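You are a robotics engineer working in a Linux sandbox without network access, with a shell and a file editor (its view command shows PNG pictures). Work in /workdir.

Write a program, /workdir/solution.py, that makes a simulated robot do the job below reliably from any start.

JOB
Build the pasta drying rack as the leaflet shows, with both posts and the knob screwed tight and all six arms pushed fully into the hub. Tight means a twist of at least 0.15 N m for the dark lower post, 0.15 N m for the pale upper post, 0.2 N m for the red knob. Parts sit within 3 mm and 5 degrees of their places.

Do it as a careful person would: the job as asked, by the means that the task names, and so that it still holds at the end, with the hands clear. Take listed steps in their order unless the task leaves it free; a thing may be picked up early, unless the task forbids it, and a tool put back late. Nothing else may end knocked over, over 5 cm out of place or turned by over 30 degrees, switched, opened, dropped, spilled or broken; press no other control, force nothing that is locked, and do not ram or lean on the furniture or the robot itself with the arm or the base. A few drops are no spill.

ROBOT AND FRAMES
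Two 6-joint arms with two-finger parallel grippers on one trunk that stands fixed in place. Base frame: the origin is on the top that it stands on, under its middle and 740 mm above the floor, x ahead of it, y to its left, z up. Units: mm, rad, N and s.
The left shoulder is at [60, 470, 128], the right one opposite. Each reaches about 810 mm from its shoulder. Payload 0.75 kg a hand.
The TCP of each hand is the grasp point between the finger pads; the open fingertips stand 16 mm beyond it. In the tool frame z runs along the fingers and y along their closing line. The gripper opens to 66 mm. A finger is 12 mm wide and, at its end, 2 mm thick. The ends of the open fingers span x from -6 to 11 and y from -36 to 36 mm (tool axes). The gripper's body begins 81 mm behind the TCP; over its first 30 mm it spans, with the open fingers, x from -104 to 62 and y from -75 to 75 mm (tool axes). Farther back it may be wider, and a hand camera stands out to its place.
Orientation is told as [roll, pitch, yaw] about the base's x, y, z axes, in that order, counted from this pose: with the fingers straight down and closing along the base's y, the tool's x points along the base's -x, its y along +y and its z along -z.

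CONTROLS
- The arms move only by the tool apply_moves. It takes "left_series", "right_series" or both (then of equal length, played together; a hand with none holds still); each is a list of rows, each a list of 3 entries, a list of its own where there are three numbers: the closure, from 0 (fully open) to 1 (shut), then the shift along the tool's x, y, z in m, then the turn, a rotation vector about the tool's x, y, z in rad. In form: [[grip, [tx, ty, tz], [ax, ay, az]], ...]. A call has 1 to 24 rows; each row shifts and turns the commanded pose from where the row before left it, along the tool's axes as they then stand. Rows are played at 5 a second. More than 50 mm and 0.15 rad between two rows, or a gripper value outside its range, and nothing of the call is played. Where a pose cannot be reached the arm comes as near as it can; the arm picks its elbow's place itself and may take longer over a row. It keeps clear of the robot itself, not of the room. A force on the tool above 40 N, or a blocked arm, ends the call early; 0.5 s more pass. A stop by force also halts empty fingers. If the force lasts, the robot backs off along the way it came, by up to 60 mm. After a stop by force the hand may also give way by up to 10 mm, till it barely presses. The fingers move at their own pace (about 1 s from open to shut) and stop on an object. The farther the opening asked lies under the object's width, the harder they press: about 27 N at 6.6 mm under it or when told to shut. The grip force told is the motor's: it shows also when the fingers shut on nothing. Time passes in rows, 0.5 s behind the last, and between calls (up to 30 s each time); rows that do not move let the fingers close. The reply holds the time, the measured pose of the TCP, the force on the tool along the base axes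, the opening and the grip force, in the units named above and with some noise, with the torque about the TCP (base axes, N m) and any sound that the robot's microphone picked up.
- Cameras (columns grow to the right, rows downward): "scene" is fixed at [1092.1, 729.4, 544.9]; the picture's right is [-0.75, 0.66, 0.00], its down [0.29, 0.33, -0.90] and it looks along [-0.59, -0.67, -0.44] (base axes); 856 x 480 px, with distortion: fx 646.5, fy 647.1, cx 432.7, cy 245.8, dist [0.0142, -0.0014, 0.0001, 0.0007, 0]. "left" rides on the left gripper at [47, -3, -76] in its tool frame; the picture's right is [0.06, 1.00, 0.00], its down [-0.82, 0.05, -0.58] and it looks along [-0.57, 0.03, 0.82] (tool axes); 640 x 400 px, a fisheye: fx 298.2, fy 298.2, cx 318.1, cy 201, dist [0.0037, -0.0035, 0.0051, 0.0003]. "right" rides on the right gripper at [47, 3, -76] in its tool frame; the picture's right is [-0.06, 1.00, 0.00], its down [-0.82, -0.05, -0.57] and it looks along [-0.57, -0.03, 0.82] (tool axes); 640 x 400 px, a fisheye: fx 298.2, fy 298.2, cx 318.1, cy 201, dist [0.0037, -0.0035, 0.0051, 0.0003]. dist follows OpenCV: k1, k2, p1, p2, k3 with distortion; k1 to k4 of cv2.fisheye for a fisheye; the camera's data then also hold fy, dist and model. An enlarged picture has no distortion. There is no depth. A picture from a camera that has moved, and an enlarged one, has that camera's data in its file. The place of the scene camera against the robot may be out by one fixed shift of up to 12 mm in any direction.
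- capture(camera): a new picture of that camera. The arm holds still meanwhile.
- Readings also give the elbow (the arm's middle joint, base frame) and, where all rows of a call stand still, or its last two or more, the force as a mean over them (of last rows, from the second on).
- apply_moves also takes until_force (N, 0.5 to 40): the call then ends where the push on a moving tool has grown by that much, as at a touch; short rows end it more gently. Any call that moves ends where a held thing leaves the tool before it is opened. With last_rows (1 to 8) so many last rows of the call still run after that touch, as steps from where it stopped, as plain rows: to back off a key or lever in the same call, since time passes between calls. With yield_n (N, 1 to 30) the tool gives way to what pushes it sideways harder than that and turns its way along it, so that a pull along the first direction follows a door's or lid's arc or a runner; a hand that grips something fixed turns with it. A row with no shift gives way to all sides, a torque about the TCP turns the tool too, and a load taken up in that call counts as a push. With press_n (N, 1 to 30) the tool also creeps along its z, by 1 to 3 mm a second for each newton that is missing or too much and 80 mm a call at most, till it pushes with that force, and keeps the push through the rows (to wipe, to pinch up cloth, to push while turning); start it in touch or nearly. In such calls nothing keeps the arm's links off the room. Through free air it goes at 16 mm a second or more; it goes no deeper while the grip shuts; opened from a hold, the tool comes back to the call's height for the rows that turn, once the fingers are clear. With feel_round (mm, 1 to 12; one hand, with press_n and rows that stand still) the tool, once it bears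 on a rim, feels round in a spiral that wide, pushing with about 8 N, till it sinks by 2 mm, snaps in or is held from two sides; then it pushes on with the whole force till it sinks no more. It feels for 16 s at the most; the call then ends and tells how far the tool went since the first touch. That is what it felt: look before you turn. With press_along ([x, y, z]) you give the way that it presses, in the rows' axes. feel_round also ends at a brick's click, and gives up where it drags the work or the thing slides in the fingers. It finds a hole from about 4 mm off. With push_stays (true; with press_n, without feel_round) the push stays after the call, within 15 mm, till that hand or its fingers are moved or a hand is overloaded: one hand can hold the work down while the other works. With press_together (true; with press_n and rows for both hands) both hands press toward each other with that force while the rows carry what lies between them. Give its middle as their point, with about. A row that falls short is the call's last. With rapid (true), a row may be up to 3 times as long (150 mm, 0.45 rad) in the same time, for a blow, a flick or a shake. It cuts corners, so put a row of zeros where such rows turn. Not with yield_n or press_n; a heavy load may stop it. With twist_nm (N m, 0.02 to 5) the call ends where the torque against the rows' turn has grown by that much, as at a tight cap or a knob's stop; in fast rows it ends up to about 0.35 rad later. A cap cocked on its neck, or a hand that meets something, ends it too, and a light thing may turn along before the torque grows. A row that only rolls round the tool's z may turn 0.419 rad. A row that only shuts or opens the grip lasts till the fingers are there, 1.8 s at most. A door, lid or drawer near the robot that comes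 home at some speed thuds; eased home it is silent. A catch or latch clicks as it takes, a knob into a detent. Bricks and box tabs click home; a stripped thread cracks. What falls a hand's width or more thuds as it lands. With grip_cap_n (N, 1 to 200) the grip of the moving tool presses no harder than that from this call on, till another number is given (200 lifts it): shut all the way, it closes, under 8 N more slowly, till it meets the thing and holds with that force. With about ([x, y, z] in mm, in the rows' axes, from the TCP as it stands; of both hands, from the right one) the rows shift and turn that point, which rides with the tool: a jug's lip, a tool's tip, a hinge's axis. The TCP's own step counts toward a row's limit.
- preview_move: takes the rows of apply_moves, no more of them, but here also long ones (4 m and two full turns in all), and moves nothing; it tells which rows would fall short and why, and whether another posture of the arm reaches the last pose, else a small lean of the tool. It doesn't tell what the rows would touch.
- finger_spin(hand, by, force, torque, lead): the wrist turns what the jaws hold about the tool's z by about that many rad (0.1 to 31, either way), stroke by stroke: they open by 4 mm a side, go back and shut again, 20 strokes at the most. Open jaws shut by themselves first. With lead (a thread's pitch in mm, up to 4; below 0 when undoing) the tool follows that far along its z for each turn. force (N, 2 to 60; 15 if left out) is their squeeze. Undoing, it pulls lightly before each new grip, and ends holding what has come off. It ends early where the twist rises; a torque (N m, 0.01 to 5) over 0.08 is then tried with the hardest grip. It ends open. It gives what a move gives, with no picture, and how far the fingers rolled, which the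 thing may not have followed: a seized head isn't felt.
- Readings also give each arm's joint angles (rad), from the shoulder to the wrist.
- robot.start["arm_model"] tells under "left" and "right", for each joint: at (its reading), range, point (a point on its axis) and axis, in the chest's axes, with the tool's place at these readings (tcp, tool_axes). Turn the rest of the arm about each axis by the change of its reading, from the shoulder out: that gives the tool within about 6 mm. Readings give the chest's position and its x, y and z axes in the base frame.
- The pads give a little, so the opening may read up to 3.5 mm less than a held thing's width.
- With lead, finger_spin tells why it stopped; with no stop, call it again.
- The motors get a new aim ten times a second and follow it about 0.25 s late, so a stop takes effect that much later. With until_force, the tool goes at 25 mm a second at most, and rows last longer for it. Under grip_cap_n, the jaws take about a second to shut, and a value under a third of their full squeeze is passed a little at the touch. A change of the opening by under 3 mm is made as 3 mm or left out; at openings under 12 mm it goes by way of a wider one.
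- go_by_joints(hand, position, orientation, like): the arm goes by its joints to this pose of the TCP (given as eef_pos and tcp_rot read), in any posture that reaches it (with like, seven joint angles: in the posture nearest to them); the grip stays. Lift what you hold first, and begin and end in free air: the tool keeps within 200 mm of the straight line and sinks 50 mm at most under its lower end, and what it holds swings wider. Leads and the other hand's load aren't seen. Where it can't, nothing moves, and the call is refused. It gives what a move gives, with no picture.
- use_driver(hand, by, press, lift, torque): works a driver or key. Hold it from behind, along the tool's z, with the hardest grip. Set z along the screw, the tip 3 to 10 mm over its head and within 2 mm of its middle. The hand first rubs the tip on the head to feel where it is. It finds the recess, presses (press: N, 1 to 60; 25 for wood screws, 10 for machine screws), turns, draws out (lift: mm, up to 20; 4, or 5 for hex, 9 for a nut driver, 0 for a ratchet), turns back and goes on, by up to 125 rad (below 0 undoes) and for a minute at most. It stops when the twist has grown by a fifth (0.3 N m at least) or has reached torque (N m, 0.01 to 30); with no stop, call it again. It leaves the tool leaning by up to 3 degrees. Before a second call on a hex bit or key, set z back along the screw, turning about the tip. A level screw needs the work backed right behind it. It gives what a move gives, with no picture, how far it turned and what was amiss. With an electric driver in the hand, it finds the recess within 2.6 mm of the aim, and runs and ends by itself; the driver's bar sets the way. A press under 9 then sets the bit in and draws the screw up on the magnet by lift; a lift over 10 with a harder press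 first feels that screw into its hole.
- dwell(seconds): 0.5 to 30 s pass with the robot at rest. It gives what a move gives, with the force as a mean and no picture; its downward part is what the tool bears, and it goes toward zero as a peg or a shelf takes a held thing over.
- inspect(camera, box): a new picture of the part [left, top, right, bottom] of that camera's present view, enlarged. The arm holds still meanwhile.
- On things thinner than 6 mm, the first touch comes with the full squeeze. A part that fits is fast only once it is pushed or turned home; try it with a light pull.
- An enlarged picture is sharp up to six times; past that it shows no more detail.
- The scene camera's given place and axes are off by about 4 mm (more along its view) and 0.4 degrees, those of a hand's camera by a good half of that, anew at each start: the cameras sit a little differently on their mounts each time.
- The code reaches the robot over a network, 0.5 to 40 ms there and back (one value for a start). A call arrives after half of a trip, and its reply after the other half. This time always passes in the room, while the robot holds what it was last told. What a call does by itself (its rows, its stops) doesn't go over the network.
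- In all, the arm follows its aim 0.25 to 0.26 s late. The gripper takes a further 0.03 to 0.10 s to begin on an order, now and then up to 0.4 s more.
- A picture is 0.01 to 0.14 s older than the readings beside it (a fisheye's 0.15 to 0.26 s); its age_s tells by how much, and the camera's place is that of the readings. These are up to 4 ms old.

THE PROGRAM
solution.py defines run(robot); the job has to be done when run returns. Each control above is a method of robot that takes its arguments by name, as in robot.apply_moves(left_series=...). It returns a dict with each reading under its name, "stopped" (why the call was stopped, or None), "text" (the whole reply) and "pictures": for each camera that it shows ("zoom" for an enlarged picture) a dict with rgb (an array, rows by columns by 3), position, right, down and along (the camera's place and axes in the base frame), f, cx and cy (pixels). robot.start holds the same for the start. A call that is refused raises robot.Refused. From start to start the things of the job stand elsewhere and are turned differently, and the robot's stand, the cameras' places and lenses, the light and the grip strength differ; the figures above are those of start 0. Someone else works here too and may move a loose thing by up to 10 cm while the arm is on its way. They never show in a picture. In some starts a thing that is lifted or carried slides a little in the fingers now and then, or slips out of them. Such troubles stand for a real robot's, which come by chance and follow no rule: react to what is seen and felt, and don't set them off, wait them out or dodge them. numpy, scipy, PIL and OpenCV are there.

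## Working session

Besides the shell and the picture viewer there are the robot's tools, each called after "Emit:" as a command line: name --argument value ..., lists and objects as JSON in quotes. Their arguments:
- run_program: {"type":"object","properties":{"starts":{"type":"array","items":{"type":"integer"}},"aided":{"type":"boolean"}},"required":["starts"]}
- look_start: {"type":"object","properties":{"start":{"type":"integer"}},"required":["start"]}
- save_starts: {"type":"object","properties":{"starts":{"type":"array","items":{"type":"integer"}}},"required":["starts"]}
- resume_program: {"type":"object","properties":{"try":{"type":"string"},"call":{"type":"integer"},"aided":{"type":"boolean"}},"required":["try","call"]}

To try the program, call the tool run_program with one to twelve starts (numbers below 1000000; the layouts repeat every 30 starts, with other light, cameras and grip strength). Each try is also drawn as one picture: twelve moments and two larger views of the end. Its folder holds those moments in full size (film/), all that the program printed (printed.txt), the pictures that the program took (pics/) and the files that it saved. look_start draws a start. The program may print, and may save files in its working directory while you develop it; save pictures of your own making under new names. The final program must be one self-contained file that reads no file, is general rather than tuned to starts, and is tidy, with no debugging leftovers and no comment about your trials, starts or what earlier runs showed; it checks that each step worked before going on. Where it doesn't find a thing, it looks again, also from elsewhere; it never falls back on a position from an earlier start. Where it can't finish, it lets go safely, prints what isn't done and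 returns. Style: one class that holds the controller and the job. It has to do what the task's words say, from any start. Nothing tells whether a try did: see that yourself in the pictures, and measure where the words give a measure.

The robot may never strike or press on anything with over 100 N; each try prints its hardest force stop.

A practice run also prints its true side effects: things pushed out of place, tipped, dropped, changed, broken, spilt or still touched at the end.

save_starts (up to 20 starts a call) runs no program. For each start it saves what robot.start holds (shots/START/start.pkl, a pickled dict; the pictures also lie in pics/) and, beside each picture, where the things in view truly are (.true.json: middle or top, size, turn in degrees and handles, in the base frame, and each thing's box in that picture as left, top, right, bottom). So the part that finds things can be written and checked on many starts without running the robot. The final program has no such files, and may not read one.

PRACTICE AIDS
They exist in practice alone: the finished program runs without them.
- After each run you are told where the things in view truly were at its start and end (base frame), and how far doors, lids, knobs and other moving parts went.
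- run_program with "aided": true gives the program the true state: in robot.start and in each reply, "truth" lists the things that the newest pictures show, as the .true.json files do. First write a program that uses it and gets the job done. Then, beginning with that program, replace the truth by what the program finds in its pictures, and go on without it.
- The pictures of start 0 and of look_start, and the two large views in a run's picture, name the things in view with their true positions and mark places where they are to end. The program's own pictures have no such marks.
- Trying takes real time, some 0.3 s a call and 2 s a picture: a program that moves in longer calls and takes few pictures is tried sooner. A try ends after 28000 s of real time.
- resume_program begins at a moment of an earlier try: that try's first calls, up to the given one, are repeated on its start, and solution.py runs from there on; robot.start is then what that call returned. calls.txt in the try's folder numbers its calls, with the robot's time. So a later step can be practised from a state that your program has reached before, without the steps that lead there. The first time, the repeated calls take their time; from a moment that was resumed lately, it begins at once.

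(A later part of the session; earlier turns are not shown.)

```bash
cd /workdir; ls; wc -l src/*.py tools/*.py exp/*.py
```

```text
exp
pics
runs
scratch
shots
solution.py
src
start0
tools
   86 src/a_head.py
  177 src/b_shapes.py
   85 src/c_views.py
  175 src/d_fit.py
   65 src/e_arm.py
   68 src/k_robot.py
   43 tools/base0.py
    5 tools/build.py
   24 tools/draw.py
    9 tools/dv.py
   22 tools/hooks.py
   32 tools/kin.py
   12 tools/tab.py
   20 exp/e3.py
  823 total
```

```bash
cd /workdir; cat src/a_head.py src/b_shapes.py src/c_views.py
```

```text
"""Builds the pasta drying rack with two soft arms, guided by fitting the parts' outlines to camera pictures."""
from types import SimpleNamespace as Record

import cv2
import numpy as np
from scipy.spatial.transform import Rotation

EX, EY, EZ = np.eye(3)
DOWN = np.diag([-1.0, 1.0, -1.0])
rad = np.radians
norm = np.linalg.norm


# ---------------------------------------------------------------- poses (4 x 4 matrices, mm)

def unit(v):
    return v / (norm(v, axis=-1, keepdims=True) + 1e-12)


def turn(v):
    """Rotation matrix of a rotation vector."""
    angle = float(np.sqrt(v[0] * v[0] + v[1] * v[1] + v[2] * v[2]))
    if angle < 1e-12:
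        return np.eye(3)
    k = np.array([[0, -v[2], v[1]], [v[2], 0, -v[0]], [-v[1], v[0], 0]]) / angle
    return np.eye(3) + np.sin(angle) * k + (1 - np.cos(angle)) * k @ k


def rotvec(r):
    return Rotation.from_matrix(r[:3, :3]).as_rotvec()


def pose(p=(0, 0, 0), r=None):
    t = np.eye(4)
    t[:3, 3] = p
    if r is not None:
        t[:3, :3] = r
    return t


def inv(t):
    return pose(-t[:3, :3].T @ t[:3, 3], t[:3, :3].T)


def apply(t, points):
    return np.asarray(points, float) @ t[:3, :3].T + t[:3, 3]


def shifted(t, d):
    return pose(t[:3, 3] + d, t[:3, :3])


def turned(t, v, about):
    """The pose t turned by the rotation vector v about a point, all in the base frame."""
    r = turn(v)
    return pose(r @ (t[:3, 3] - about) + about, r @ t[:3, :3])


def swing(a, b):
    """The shortest rotation vector that takes direction a to direction b."""
    axis = np.cross(a, b)
    return unit(axis) * np.arctan2(norm(axis), np.dot(a, b))


def frame(z, x):
    """Axes with the given z and an x as near as possible to the given one."""
    z = unit(np.asarray(z, float))
    y = unit(np.cross(z, x))
    return np.column_stack([np.cross(y, z), y, z])


def heading(angle):
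    return np.array([np.cos(angle), np.sin(angle), 0.0])


def azimuth(v):
    return float(np.arctan2(v[1], v[0]))


def wrap(angle, period=2 * np.pi):
    return (angle + period / 2) % period - period / 2


def blend(a, b, s):
    return pose(a[:3, 3] + s * (b[:3, 3] - a[:3, 3]), a[:3, :3] @ turn(s * rotvec(a[:3, :3].T @ b[:3, :3])))


# ---------------------------------------------------------------- the parts' shapes

def stud(base, top):
    return [(3.8, base, "steel"), (3.8, top - 1.0, "steel"), (3.0, top, "steel"), (0, top, "steel")]


def lathe(material, points, tip=()):
    return [(r, z, material) for r, z in points] + list(tip)


# Turned profiles (radius, height, material of the stretch that ends there), bottom to top.
PROFILES = {
    "foot": lathe("marble", [(0, 3), (80, 3), (80, 21.5), (77.5, 24), (3.8, 24)], stud(24, 37)[1:]),
    "dark": lathe("dark", [(0, 0), (17, 0), (17, 15), (14.5, 23), (14.5, 88), (16, 94), (16, 100), (3.8, 100)],
                  stud(100, 113)[1:]),
    "pale": lathe("pale", [(0, 0), (13.5, 0), (13.5, 15), (12, 22), (12, 82), (15, 88), (15, 90), (6, 90), (6, 123),
                           (4.5, 124.5), (3.8, 124.5)], stud(124.5, 137)[1:]),
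    "knob": lathe("red", [(0, 0), (12, 0), (12, 14), (17, 18), (17, 28), (12, 33), (0, 33)]),
    "hub": lathe("dark", [(30, 26), (15, 26), (15, 36), (6.5, 36), (6.5, 30)]),
    "arm": lathe("pale", [(0, -70), (4.9, -70), (6, -68.8), (6, 68.8), (4.9, 70), (0, 70)]),
}
HUB_FLAT, HUB_SIDE, HOLE_Z, HOLE_MOUTH, HOLE_BORE = 30.0, 26.0, 13.0, 7.8, 6.2
HOLES = np.array([heading(rad(60 * k)) for k in range(6)])
TRAY_HALF, TRAY_CORNER, TRAY_RIM, TRAY_FLOOR = np.array([140.0, 110.0]), 16.0, 13.2, 5.0
SPAN = {"foot": (0, 37, 80), "dark": (0, 113, 17), "pale": (0, 137, 15), "knob": (0, 33, 17), "hub": (0, 36, 35),
        "arm": (-70, 70, 6), "tray": (0, TRAY_RIM, 175)}


def part(kind, at):
    return Record(kind=kind, at=at)


def middle(body):
    low, high, _ = SPAN[body.kind]
    return apply(body.at, [0, 0, (low + high) / 2])


def bound(kind):
    low, high, radius = SPAN[kind]
    return float(np.hypot((high - low) / 2, radius))


def tray_distance(p):
    d = np.abs(p[..., :2]) - TRAY_HALF + TRAY_CORNER
    return norm(np.maximum(d, 0), axis=-1) + np.minimum(d.max(-1), 0) - TRAY_CORNER


def inside(kind, p, skin):
    """Which points (in the part's own frame) lie deeper than skin within it."""
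    z = p[..., 2]
    low, high, _ = SPAN[kind]
    within = (z > low + skin) & (z < high - skin)
    if kind == "tray":
        return within & (tray_distance(p) < -skin) & ((z < TRAY_FLOOR - skin) | (tray_distance(p) > skin - 4))
    r = np.hypot(p[..., 0], p[..., 1])
    if kind == "hub":
        flat = np.abs(p @ HOLES[:3].T).max(-1)
        return within & (r > 6.5 + skin) & (((flat < HUB_FLAT - skin) & (z < HUB_SIDE - skin)) | (r < 15 - skin))
    radii, heights = np.array([row[:2] for row in PROFILES[kind][1:-1]]).T
    heights = heights + 1e-4 * np.arange(len(heights))
    return within & (r < np.minimum(np.interp(z - skin, heights, radii), np.interp(z + skin, heights, radii)) - skin)


def line_points(a, b, outward, step):
    n = max(1, int(norm(b - a) / step))
    s = (np.arange(n) + 0.5) / n
    return a + s[:, None] * (b - a), np.tile(unit(b - a), (n, 1)), np.tile(outward, (n, 1))


def ring(radius, step):
    n = int(np.clip(2 * np.pi * radius / step, 10, 160))
    a = (np.arange(n) + 0.5) * 2 * np.pi / n
    return np.column_stack([np.cos(a), np.sin(a), 0 * a]), np.column_stack([-np.sin(a), np.cos(a), 0 * a])


def lathe_outline(profile, eye, step):
    rz = np.array([row[:2] for row in profile], float)
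    along = unit(np.diff(rz, axis=0))
    normal = np.column_stack([along[:, 1], -along[:, 0]])
    reach, bearing = np.hypot(eye[0], eye[1]), azimuth(eye)
    for i, (nr, nz) in enumerate(normal):
        if nr < 0.3 or norm(rz[i + 1] - rz[i]) < 2.5:
            continue
        c = (nr * rz[i, 0] - nz * (eye[2] - rz[i, 1])) / (nr * reach + 1e-9)
        for side in (-1, 1) if abs(c) < 1 else ():
            e = heading(bearing + side * np.arccos(c))
            ends = [e * r + EZ * z for r, z in rz[i:i + 2]]
            yield *line_points(*ends, e * nr + EZ * nz, step), True, profile[i + 1][2]
    for i in range(1, len(rz) - 1):
        bend = along[i - 1, 0] * along[i, 1] - along[i - 1, 1] * along[i, 0]
        if rz[i, 0] < 2 or bend <= 0:
            continue
        e, tangent = ring(rz[i, 0], step)
        p = e * rz[i, 0] + EZ * rz[i, 1]
        faces = [e * nr + EZ * nz for nr, nz in normal[i - 1:i + 1]]
        front = [(face * unit(eye - p)).sum(1) for face in faces]
        rim = (front[0] > 0) != (front[1] > 0)
        crease = (np.minimum(*front) > 0.12) & (bend > 0.5)
        for keep, is_rim in ((rim, True), (crease, False)):
            yield p[keep], tangent[keep], (faces[0] + faces[1])[keep], is_rim, profile[i][2]


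def hub_outline(eye, step):
    corners = [heading(rad(60 * k - 30)) * HUB_FLAT / np.cos(rad(30)) for k in range(7)]
    front = HOLES @ eye > HUB_FLAT
    top = EZ * HUB_SIDE
    for k in range(6):
        a, b, out = corners[k], corners[k + 1], HOLES[k]
        edges = [(a, b, out - EZ, eye[2] < 0), (a + top, b + top, out + EZ, eye[2] > HUB_SIDE),
                 (a, a + top, out + HOLES[k - 1], front[k - 1])]
        for start, end, outward, other in edges:
            if front[k] or other:
                yield *line_points(start, end, outward, step), bool(front[k] != other), "dark"
        centre = out * HUB_FLAT + EZ * HOLE_Z
        if unit(eye - centre) @ out > 0.3:
            e, tangent = ring(HOLE_MOUTH, step * 0.7)
            axes = frame(out, EZ)
            yield centre + e @ axes.T * HOLE_MOUTH, tangent @ axes.T, e @ axes.T, False, "dark"


def tray_outline(eye, step):
    """The rim is taken as a round bead, of which the outer and upper limit shows against the table."""
    bead = 2.0
    inner = TRAY_HALF - TRAY_CORNER
    points, outward = [], []
    for k in range(4):
        centre = np.append(inner * [(1, 1), (-1, 1), (-1, -1), (1, -1)][k], 0)
        following = np.append(inner * [(-1, 1), (-1, -1), (1, -1), (1, 1)][k], 0)
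        for a in (22, 45, 68):
            outward.append(heading(rad(90 * k + a)))
            points.append(centre)
        side = line_points(centre, following, heading(rad(90 * k + 90)), step * 1.5)
        points += list(side[0])
        outward += list(side[2])
    outward = np.array(outward)
    p = np.array(points) + outward * (TRAY_CORNER - bead) + EZ * (TRAY_RIM - bead)
    tangent = np.cross(EZ, outward)
    normal = unit(np.cross(tangent, eye - p))
    normal *= np.sign((normal * outward).sum(1))[:, None]
    far = normal[:, 2] > -0.15
    yield (p + normal * bead)[far], tangent[far], normal[far], True, "blue"


def outline(kind, eye, step):
    """Points, tangents and outward directions of the edges that show from eye, all in the part's frame."""
    if kind == "tray":
        pieces = list(tray_outline(eye, step))
    else:
        pieces = list(lathe_outline(PROFILES[kind], eye, step))
        if kind == "hub":
            pieces += list(hub_outline(eye, step))
    counts = [len(piece[0]) for piece in pieces]
    return Record(point=np.vstack([piece[0] for piece in pieces]), tangent=np.vstack([piece[1] for piece in pieces]),
                  outward=np.vstack([piece[2] for piece in pieces]),
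                  rim=np.repeat([piece[3] for piece in pieces], counts),
                  material=np.repeat([piece[4] for piece in pieces], counts))


def hidden(points, eye, bodies):
    """Which points one of the bodies hides from eye."""
    ray, length = unit(eye - points), norm(eye - points, axis=1)
    result = np.zeros(len(points), bool)
    for body in bodies:
        centre, radius = middle(body), bound(body.kind) + 1
        nearest = ((centre - points) * ray).sum(1)
        half = np.sqrt(np.maximum(radius ** 2 - ((centre - points) ** 2).sum(1) + nearest ** 2, 0))
        start, end = np.maximum(nearest - half, 0.8), np.minimum(nearest + half, length)
        test = (end > start) & ~result
        if body.kind == "tray" or not test.any():
            continue
        s = np.linspace(0, 1, 48) ** 1.5
        depth = start[test, None] + (end - start)[test, None] * s
        samples = apply(inv(body.at), points[test, None] + ray[test, None] * depth[..., None])
        result[test] = inside(body.kind, samples, 0.25).any(1)
    return result


# ---------------------------------------------------------------- pictures

def make_view(picture):
    axes = np.column_stack([picture["right"], picture["down"], picture["along"]]).astype(float)
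    return Record(rgb=np.asarray(picture["rgb"]), told=pose(picture["position"], Rotation.from_matrix(axes).as_matrix()),
                  focal=np.array([picture["f"], picture.get("fy", picture["f"])], float),
                  centre=np.array([picture["cx"], picture["cy"]], float), model=picture.get("model", "pinhole"),
                  dist=np.asarray(picture.get("dist", np.zeros(5)), float))


def to_pixels(view, local):
    """Pixels of points given in the camera's own frame."""
    xy, z = local[..., :2], local[..., 2:]
    k = view.dist
    if view.model == "fisheye":
        r = norm(xy, axis=-1, keepdims=True) + 1e-9
        t = np.arctan2(r, z)
        xy = xy / r * t * (1 + t ** 2 * (k[0] + t ** 2 * (k[1] + t ** 2 * (k[2] + t ** 2 * k[3]))))
    else:
        xy = xy / np.maximum(z, 1.0)
        if view.model == "radial":
            x, y = xy[..., 0], xy[..., 1]
            r2 = np.minimum(x * x + y * y, 2.0)
            gain = 1 + r2 * (k[0] + r2 * (k[1] + r2 * k[4]))
            xy = np.stack([x * gain + 2 * k[2] * x * y + k[3] * (r2 + 2 * x * x),
                           y * gain + k[2] * (r2 + 2 * y * y) + 2 * k[3] * x * y], -1)
    return view.centre + xy * view.focal


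def project(view, camera, points):
    return to_pixels(view, apply(inv(camera), points))


def in_picture(view, pixels, margin=0.0):
    size = np.array(view.rgb.shape[1::-1])
    fits = ((pixels >= margin) & (pixels <= size - 1 - margin)).all(-1)
    if view.model == "fisheye":
        fits &= norm(pixels - view.centre, axis=-1) < 1.07 * view.focal[0] - margin
    return fits


def sample(image, pixels):
    flat = pixels.reshape(-1, 2).astype(np.float32)
    grid = np.pad(flat, ((0, -len(flat) % 512 or 512), (0, 0))).reshape(-1, 512, 2)
    values = cv2.remap(image, grid, None, cv2.INTER_LINEAR, borderMode=cv2.BORDER_REPLICATE)
    return values.reshape((-1,) + image.shape[2:])[:len(flat)].reshape(pixels.shape[:-1] + image.shape[2:])


# Colours as (ln red/green, ln green/blue, ln brightness) against the table's: mean, spread, slope of first on second.
COLOURS = [
    ("table", (0.0, 0.0, -0.05), (0.018, 0.03, 0.22), 0.3),
    ("table", (0.01, 0.02, -0.6), (0.025, 0.06, 0.35), 0.3),
    ("marble", (-0.05, -0.12, 0.1), (0.022, 0.04, 0.25), 0.3),
    ("marble", (-0.03, -0.06, -0.3), (0.022, 0.05, 0.3), 0.3),
    ("blue", (-0.25, -0.37, -0.7), (0.04, 0.07, 0.4), 0.6),
    ("pale", (0.11, 0.14, -0.1), (0.03, 0.07, 0.3), 0.45),
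    ("pale", (0.17, 0.23, -0.6), (0.035, 0.1, 0.3), 0.45),
    ("dark", (0.28, 0.05, -1.2), (0.05, 0.14, 0.4), 0.4),
    ("red", (0.9, 0.0, -0.9), (0.18, 0.14, 0.5), 0.0),
    ("black", (-0.03, -0.03, -1.6), (0.04, 0.12, 0.5), 0.3),
]
MATERIALS = ["table", "marble", "blue", "pale", "dark", "red", "black"]


def colour_coordinates(rgb, table):
    v = np.log(rgb + np.float32(4)) - np.log(table + 4).astype(np.float32)
    return v[..., 0] - v[..., 1], v[..., 1] - v[..., 2], v @ np.float32([0.3, 0.5, 0.2])


def read_picture(view, table):
    """Adds to a view the chance of each material at each pixel, and the image in which edges are sought."""
    a, b, y = colour_coordinates(cv2.GaussianBlur(view.rgb.astype(np.float32), (0, 0), 0.8), table)
    noise = 0.012 * np.exp(-np.clip(y, -2.5, 0) * 0.8)
    chance = {name: 0 for name in MATERIALS}
    for name, mean, spread, slope in COLOURS:
        sa, sb = np.hypot(spread[0], noise), np.hypot(spread[1], noise)
        d = ((a - mean[0] - slope * (b - mean[1])) / sa) ** 2 + ((b - mean[1]) / sb) ** 2 + ((y - mean[2]) / spread[2]) ** 2
        chance[name] = chance[name] + (1 + d / 12) ** -7 / (sa * sb * spread[2])
    total = sum(chance.values()) + 0.5
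    view.chance = {name: (value / total).astype(np.float32) for name, value in chance.items()}
    v = np.log(view.rgb.astype(np.float32) + 25)
    view.tones = cv2.GaussianBlur(v + 1.5 * (v - v.mean(2, keepdims=True)), (0, 0), 0.6)
    return view
```

```bash
cd /workdir; cat src/d_fit.py src/e_arm.py src/k_robot.py tools/hooks.py tools/build.py tools/dv.py tools/draw.py
```

```text
# ---------------------------------------------------------------- fitting outlines to pictures

def link(at, shift=0.0, tilt=0.0):
    """An uncertain pose: the spread of its place (mm) and of its turn (degrees), along its own axes."""
    return Record(at=at.copy(), prior=at.copy(), sigma=np.r_[np.ones(3) * shift, np.ones(3) * rad(tilt)])


def chained(links):
    t = np.eye(4)
    for item in links:
        t = t @ item.at
    return t


def model(kind, *links, search=0.0, fitted=True):
    """A part whose pose is a chain of links; search is how far (mm) it may lie from there, seen across the view."""
    return Record(kind=kind, links=links, at=chained(links), search=search, fitted=fitted)


def visible_outline(view, body, bodies):
    camera = chained(view.links)
    eye = camera[:3, 3]
    distance = max(norm(middle(body) - eye), 40.0)
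    scale = view.focal[0] / distance
    edge = outline(body.kind, apply(inv(body.at), eye), max(5.0 / scale, bound(body.kind) / 45))
    world = apply(body.at, edge.point)
    pixel = project(view, camera, world)
    keep = in_picture(view, pixel, 4) & (unit(world - eye) @ camera[:3, 2] > 0.3)
    keep[keep] = ~hidden(world[keep], eye, bodies)
    if keep.sum() < 6:
        return None
    world, pixel = world[keep], pixel[keep]
    along, out = (project(view, camera, world + 0.05 * d[keep] @ body.at[:3, :3].T) - pixel
                  for d in (edge.tangent, edge.outward))
    along = unit(along)
    normal = np.column_stack([along[:, 1], -along[:, 0]])
    normal *= np.where((normal * out).sum(1) < 0, -1, 1)[:, None]
    beside = world + unit(edge.outward[keep]) @ body.at[:3, :3].T * 1.2
    backed = hidden(eye + (beside - eye) * 3, eye, [b for b in bodies if b.kind == body.kind])
    return Record(view=view, body=body, point=edge.point[keep], pixel=pixel, along=along, normal=normal, scale=scale,
                  rim=edge.rim[keep] & ~backed, material=edge.material[keep])


def material_chance(view, materials, pixels):
    result = np.full(pixels.shape[:-1], 0.5, np.float32)
    for name in set(materials) - {"steel"}:
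        result[materials == name] = sample(view.chance[name], pixels[materials == name])
    return result


def best_shift(seen, radius):
    """The shift in the picture that best lays the outline on the part's colour."""
    use = np.flatnonzero(seen.rim & (seen.material != "steel"))
    if len(use) < 6:
        return None
    use = use[::len(use) // 120 + 1]
    best, step = np.zeros(2), max(radius / 12, 1.0)
    for span in (radius, 1.5 * step):
        steps = np.arange(-np.ceil(span / step), np.ceil(span / step) + 1) * step
        shifts = best + np.stack(np.meshgrid(steps, steps), -1).reshape(-1, 2)
        at = seen.pixel[use, None] + shifts
        depth = seen.normal[use, None] * min(max(step, 1.5), max(3 * seen.scale, 1.5))
        gain = (material_chance(seen.view, seen.material[use], at - depth)
                - material_chance(seen.view, seen.material[use], at + depth))
        score = gain.mean(0) * (1 - 0.25 * ((shifts / radius) ** 2).sum(1))
        best, step = shifts[score.argmax()], max(step / 4, 0.7)
    return best if score.max() > 0.1 else None


def find_edges(seen, span):
    """For each outline point the offset along its normal to the likeliest edge, and how sure that is."""
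    steps = np.arange(-span - 4, span + 4.01, 0.5)
    line = seen.pixel[:, None] + seen.normal[:, None] * steps[:, None]
    tones = sum(sample(seen.view.tones, line + seen.along[:, None] * k) for k in (-1.5, 0, 1.5)) / 3
    own = material_chance(seen.view, seen.material, line)
    finger = sample(seen.view.chance["black"], line)
    slope = norm(tones[:, 9:-7] - tones[:, 7:-9], axis=2)
    within, beyond = ((own[:, a:a + slope.shape[1]] + own[:, b:b + slope.shape[1]]) / 2 for a, b in ((1, 4), (12, 15)))
    covered = finger[:, 3:3 + slope.shape[1]]
    beyond = np.where(seen.rim[:, None], 1 - 0.8 * beyond, 0.3 + 0.7 * beyond)
    offsets = steps[8:-8]
    quality = slope ** 2 / (slope ** 2 + 0.035 ** 2) * np.minimum(0.15 + 1.5 * within, 1) * beyond * (1 - 0.8 * covered)
    quality[:, 1:-1] *= (slope[:, 1:-1] >= slope[:, 2:]) & (slope[:, 1:-1] >= slope[:, :-2])
    quality[:, [0, -1]] = 0
    pick = np.clip((quality * slope ** 0.3 * np.exp(-(offsets / span) ** 2)).argmax(1), 1, len(offsets) - 2)
    rows = np.arange(len(pick))
    left, mid, right = (slope[rows, pick + k] for k in (-1, 0, 1))
    refined = np.clip(0.25 * (right - left) / np.maximum(2 * mid - left - right, 1e-6), -0.25, 0.25)
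    return offsets[pick] + refined, quality[rows, pick] * np.where(seen.material == "steel", 0.5, 1.0)


def solve(matches, links, rounds=3):
    """Moves the links so that outline points meet their edges (robust Gauss-Newton); returns the information matrix."""
    sigma = np.concatenate([item.sigma for item in links])
    free = sigma > 0
    column = {id(item): 6 * i for i, item in enumerate(links)}
    for _ in range(rounds):
        drift = np.concatenate([np.r_[(inv(item.prior) @ item.at)[:3, 3], rotvec(inv(item.prior) @ item.at)]
                                for item in links])
        information = np.diag(1 / sigma[free] ** 2)
        pull = -drift[free] / sigma[free] ** 2
        for seen in matches:
            camera = chained(seen.view.links)
            world = apply(chained(seen.body.links), seen.point)
            local = apply(inv(camera), world)
            pixel = to_pixels(seen.view, local)
            miss = ((seen.target - pixel) * seen.normal).sum(1)
            slope = np.column_stack([((to_pixels(seen.view, local + 0.01 * e) - pixel) * seen.normal).sum(1) / 0.01
                                     for e in np.eye(3)]) @ camera[:3, :3].T
            jacobian = np.zeros((len(miss), len(sigma)))
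            for sign, chain in ((1, seen.body.links), (-1, seen.view.links)):
                for i, item in enumerate(chain):
                    if id(item) in column:
                        t, c = chained(chain[:i + 1]), column[id(item)]
                        jacobian[:, c:c + 3] += sign * slope @ t[:3, :3]
                        jacobian[:, c + 3:c + 6] += sign * np.cross(world - t[:3, 3], slope) @ t[:3, :3]
            jacobian = jacobian[:, free]
            weight = seen.weight / (1 + (miss / seen.slack) ** 2) ** 2
            information += jacobian.T @ (jacobian * weight[:, None])
            pull += jacobian.T @ (weight * miss)
        step = np.zeros(len(sigma))
        step[free] = np.linalg.solve(information, pull)
        for item, d in zip(links, step.reshape(-1, 6)):
            item.at = item.at @ pose(d[:3], turn(d[3:]))
    covariance = np.zeros((len(sigma), len(sigma)))
    covariance[np.ix_(free, free)] = np.linalg.inv(information)
    for i, item in enumerate(links):
        item.covariance = covariance[6 * i:6 * i + 6, 6 * i:6 * i + 6]


def fit(views, bodies, spans=(10, 6, 4, 2.5, 2)):
    """Fits all uncertain links of the views and bodies; gives each body the share of its outline that was found."""
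    links = list({id(item): item for owner in views + bodies for item in owner.links if item.sigma.any()}.values())

    def outlines():
        for body in bodies:
            body.at = chained(body.links)
        found = (visible_outline(view, body, bodies) for view in views for body in bodies if body.fitted)
        return [seen for seen in found if seen is not None]

    matches = []
    for seen in outlines():
        radius = (seen.body.search + view_search(seen)) * seen.scale
        shift = best_shift(seen, radius) if radius > 4 else None
        if shift is not None:
            seen.target, seen.slack = seen.pixel + shift, max(radius / 2, 6.0)
            seen.weight = np.full(len(seen.pixel), 8 / len(seen.pixel) / max(3.0, seen.scale) ** 2)
            matches.append(seen)
    if matches:
        solve(matches, links, 5)
    for span in spans:
        matches = outlines()
        for seen in matches:
            seen.offset, seen.quality = find_edges(seen, span)
            seen.target = seen.pixel + seen.normal * seen.offset[:, None]
            noise = np.hypot(0.3, 0.1 * seen.scale) + 0.25 * (span - 2)
            seen.slack = max(0.8 * span, 2.5 * noise)
            seen.weight = seen.quality * min(1.0, 50 / len(seen.pixel)) / noise ** 2
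        solve(matches, links)
    for body in bodies:
        body.at = chained(body.links)
        body.support = {}
    for seen in matches:
        miss = ((seen.target - project(seen.view, chained(seen.view.links), apply(seen.body.at, seen.point)))
                * seen.normal).sum(1)
        good = (seen.quality > 0.3) & (np.abs(miss) < max(1.0, 0.3 * seen.scale))
        open_to_view = sample(seen.view.chance["black"], seen.pixel - 3 * seen.normal) < 0.5
        seen.body.support[id(seen.view)] = (int(good.sum()), int((open_to_view | good).sum()), len(good))
    return matches


def view_search(seen):
    return getattr(seen.view, "search", 0.0) * seen.view.focal[0] / seen.scale


# ---------------------------------------------------------------- the arms' kinematics

JOINTS = [0, 1, 3, 4, 5, 6]


def about_y(a):
    c, s, o = np.cos(a), np.sin(a), np.zeros_like(a)
    return np.stack([c, o, s, o, o + 1, o, -s, o, c], -1).reshape(np.shape(a) + (3, 3))


def about_z(a):
    c, s, o = np.cos(a), np.sin(a), np.zeros_like(a)
    return np.stack([c, -s, o, s, c, o, o, o, o + 1], -1).reshape(np.shape(a) + (3, 3))


def make_arm(name, start):
    """Link lengths and conventions of one arm; joint angles are kept with the right arm's signs."""
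    told = start["arm_model"][name]
    point, side = np.array(told["point"]), -np.sign(told["axis"][0][2])
    sign = np.array([-side, 1, 1, -side, 1, -side])
    upper = point[3] - point[1]
    return Record(name=name, side=side, sign=sign, shoulder=point[1] + start["chest position"],
                  upper=norm(upper), fore=norm(point[5] - point[3]), hand=norm(told["tcp"] - point[5]),
                  lean=np.arctan2(upper @ heading(sign[0] * told["at"][0]), upper[2]) - told["at"][1],
                  limits=np.sort(np.array(told["range"])[JOINTS] * sign[:, None], axis=1))


def skeleton(arm, q):
    """Elbow, wrist and tool pose at the joint angles q."""
    waist = about_z(q[0])
    elbow = arm.shoulder + waist @ about_y(q[1] + arm.lean)[:, 2] * arm.upper
    forearm = waist @ about_y(q[1] + q[2])
    wrist = elbow + forearm[:, 2] * arm.fore
    axes = forearm @ about_z(q[3]) @ about_y(q[4]) @ about_z(q[5])
    return elbow, wrist, pose(wrist + axes[:, 2] * arm.hand, axes)


def forward(arm, q):
    return skeleton(arm, q)[2]


def jacobian(arm, q):
    """Shift and turn of the tool (base axes) per radian of each joint."""
    elbow, wrist, tool = skeleton(arm, q)
    across = about_z(q[0])[:, 1]
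    axes = np.array([EZ, across, across, unit(wrist - elbow), (tool[:3, :3] @ about_z(-q[5]))[:, 1], tool[:3, 2]])
    origins = np.array([arm.shoulder, arm.shoulder, elbow, wrist, wrist, wrist])
    return np.vstack([np.cross(axes, tool[:3, 3] - origins).T, axes.T])


def inverse(arm, tools):
    """Joint angles (elbow up, wrist bent down) for tool poses, and by how many mm the wrist could reach farther."""
    d = tools[..., :3, 3] - tools[..., :3, 2] * arm.hand - arm.shoulder
    reach = norm(d, axis=-1)
    waist = np.arctan2(d[..., 1], d[..., 0])
    at_shoulder = np.arccos(np.clip((arm.upper ** 2 + reach ** 2 - arm.fore ** 2) / (2 * arm.upper * reach), -1, 1))
    bend = np.arccos(np.clip((reach ** 2 - arm.upper ** 2 - arm.fore ** 2) / (2 * arm.upper * arm.fore), -1, 1))
    shoulder = np.arccos(d[..., 2] / reach) - at_shoulder - arm.lean
    elbow = bend + arm.lean
    r = np.swapaxes(about_z(waist) @ about_y(shoulder + elbow), -1, -2) @ tools[..., :3, :3]
    q = np.stack([waist, shoulder, elbow, np.arctan2(r[..., 1, 2], r[..., 0, 2]), np.arccos(np.clip(r[..., 2, 2], -1, 1)),
                  np.arctan2(r[..., 2, 1], -r[..., 2, 0])], -1)
    return q, arm.upper + arm.fore - reach


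# ---------------------------------------------------------------- the controller and the job

class RackBuilder:
    def __init__(self, robot):
        self.robot = robot
        self.arms = [make_arm(name, robot.start) for name in ("left", "right")]
        self.left, self.right = self.arms
        self.note_readings(robot.start)
        for arm in self.arms:
            arm.aim, arm.grip, arm.offsets = arm.q.copy(), 0.0, np.zeros(6)

    # ------------------------------------------------------------ talking to the robot

    def call(self, name, **arguments):
        reply = getattr(self.robot, name)(**arguments)
        if "left_eef_pos" in reply:
            self.note_readings(reply)
        return reply

    def note_readings(self, reply):
        for arm in self.arms:
            axes = Rotation.from_euler("xyz", reply[arm.name + "_tcp_rot"]).as_matrix() @ DOWN
            arm.read = pose(reply[arm.name + "_eef_pos"], axes)
            q = np.array(reply[arm.name + "_joint angles"])[JOINTS] * arm.sign
            slope, coarse = jacobian(arm, q), forward(arm, q)
            weight = np.r_[np.full(3, 1 / 0.15), np.full(3, 1 / 0.0006)]
            miss = np.r_[arm.read[:3, 3] - coarse[:3, 3], rotvec(axes @ coarse[:3, :3].T)]
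            rows = slope * weight[:, None]
            arm.q = q + np.linalg.solve(rows.T @ rows + np.eye(6) / 0.0005 ** 2, rows.T @ (miss * weight))
            arm.force = np.array(reply.get(arm.name + "_mean force", reply[arm.name + "_ft_force"]))
            arm.torque = np.array(reply[arm.name + "_torque"])
            arm.opening, arm.squeeze = reply[arm.name + "_opening"], reply[arm.name + "_grasp_force"]

    def play(self, paths, **options):
        """Plays one row for each set of joint aims; returns why the robot stopped, or None."""
        count = max(len(path) for _, path in paths)
        paths = [(arm, list(path) + [path[-1]] * (count - len(path))) for arm, path in paths]
        for first in range(0, count, 24):
            series = {}
            for arm, path in paths:
                rows, before = [], forward(arm, arm.aim)
                for q in path[first:first + 24]:
                    after = forward(arm, q)
                    step = inv(before) @ after
                    rows.append([arm.grip, (step[:3, 3] / 1000).tolist(), rotvec(step).tolist()])
                    before, arm.aim = after, np.array(q)
                series[arm.name + "_series"] = rows
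            reply = self.call("apply_moves", **series, **options)
            if reply["stopped"]:
                for arm, _ in paths:
                    arm.aim = arm.q.copy()
                return reply["stopped"]
        return None

    def paced(self, arm, waypoints, pace=1.0):
        """Joint aims through the waypoints, spaced so that each row is short enough."""
        rows, q = [], arm.aim
        for goal in waypoints:
            s = np.linspace(0, 1, 5)
            tools = [forward(arm, q + (goal - q) * k) for k in s]
            shift = max(norm(b[:3, 3] - a[:3, 3]) for a, b in zip(tools, tools[1:])) * 4
            angle = max(norm(rotvec(inv(a) @ b)) for a, b in zip(tools, tools[1:])) * 4
            n = int(max(1, np.ceil(shift / (36 * pace)), np.ceil(angle / (0.135 * min(1.0, 2 * pace)))))
            rows += [q + (goal - q) * (i + 1) / n for i in range(n)]
            q = goal
        return rows

import time,traceback,pickle
np.set_printoptions(precision=2,suppress=True,linewidth=220)
LOG=[]; TXT=open('log.txt','w')
def say(*a):
    print(*[('%.2f'%x if isinstance(x,float) else x) for x in a],file=TXT); TXT.flush()
_call=RackBuilder.call
def call(self,name,**kw):
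    r=_call(self,name,**kw)
    d={k:v for k,v in r.items() if k not in('pictures',)}; d['call']=name; d['kw']=kw; d['n']=len(LOG)+1
    d['aim']=[a.aim.copy() for a in self.arms]; d['q']=[a.q.copy() for a in self.arms]
    if KEEP_PICS: d['pics']=r.get('pictures')
    LOG.append(d); self.reply=r
    if 'time_s' in r: self.time=r['time_s']
    if r.get('stopped'): say('  [%d] STOP'%len(LOG),r['stopped'])
    if r.get('sound'): say('  [%d] SOUND'%len(LOG),r['sound'])
    return r
RackBuilder.call=call; KEEP_PICS=False
def run(robot):
    t=time.time()
    try: main(robot)
    except Exception: say(traceback.format_exc()); print(traceback.format_exc()[-600:])
    say('real',time.time()-t); pickle.dump(LOG,open('log.pkl','wb'))
# usage: build.py exp.py [upto]  -> solution.py = library + dev hooks + experiment
import sys; sys.path.insert(0,'/workdir/tools'); import dv
src=dv.source(sys.argv[2] if len(sys.argv)>2 else 'y')
out=src+'\n'+open('/workdir/tools/draw.py').read()+'\n'+open('/workdir/tools/hooks.py').read()+'\n'+open(sys.argv[1]).read()
compile(out,'s','exec'); open('/workdir/solution.py','w').write(out)
# dev helpers: load library + logs
import sys,os,glob,pickle,json
ROOT='/workdir'
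def source(upto='z'):
    return '\n'.join(open(f).read() for f in sorted(glob.glob(ROOT+'/src/*.py')) if os.path.basename(f)[0]<=upto)
def load(g,upto='z'):
    for f in sorted(glob.glob(ROOT+'/src/*.py')):
        if os.path.basename(f)[0]<=upto: exec(compile(open(f).read(),f,'exec'),g)
    g['np'].set_printoptions(precision=2,suppress=True,linewidth=200)
def draw(view,camera,bodies,scale=1,gamma=0.75,box=None,col=(0,255,0)):
    im=(255*(view.rgb[:,:,::-1]/255.)**gamma).astype('u1'); im=cv2.resize(im,None,fx=scale,fy=scale,interpolation=cv2.INTER_CUBIC)
    eye=camera[:3,3]
    for b in bodies:
        step=max(0.6,norm(middle(b)-eye)/view.focal[0]*7/scale)
        o=outline(b.kind,apply(inv(b.at),eye),step); P=apply(b.at,o.point); v=~hidden(P,eye,bodies)
        for u,r in zip((project(view,camera,P)[v]+0.5)*scale-0.5,o.rim[v]):
            if np.abs(u).max()<1e4: cv2.circle(im,(int(u[0]*16),int(u[1]*16)),14,col if r else (255,0,255),-1,cv2.LINE_AA,4)
    return im
def truth_bodies(T):
    out=[]
    for t in T:
        c=np.array(t['centre'],float); n=t['name']; y=rad(t['yaw']); k={'marble foot':'foot','six-sided hub':'hub','wooden arm':'arm','dark lower post':'dark','pale upper post':'pale','red knob':'knob','blue parts tray':'tray'}.get(n)
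        if k is None: continue
        if k=='arm': c[2]=23; out.append(part(k,pose(c,frame(heading(y),EZ))))
        elif k=='tray': out.append(part(k,pose([c[0],c[1],0],turn(EZ*(y-np.pi/2)))))
        elif t['tilt']<3: out.append(part(k,pose([c[0],c[1],t['foot_top_z'][0]],turn(EZ*y))))
    return out
def alltruth(s):
    th={}
    for c in ['scene','left','right']:
        for t in json.load(open(f'/workdir/shots/{s}/pics/000_{c}.true.json'))['things']: th[(t['name'],tuple(t['centre']))]=t
    return list(th.values())
import json,pickle
```

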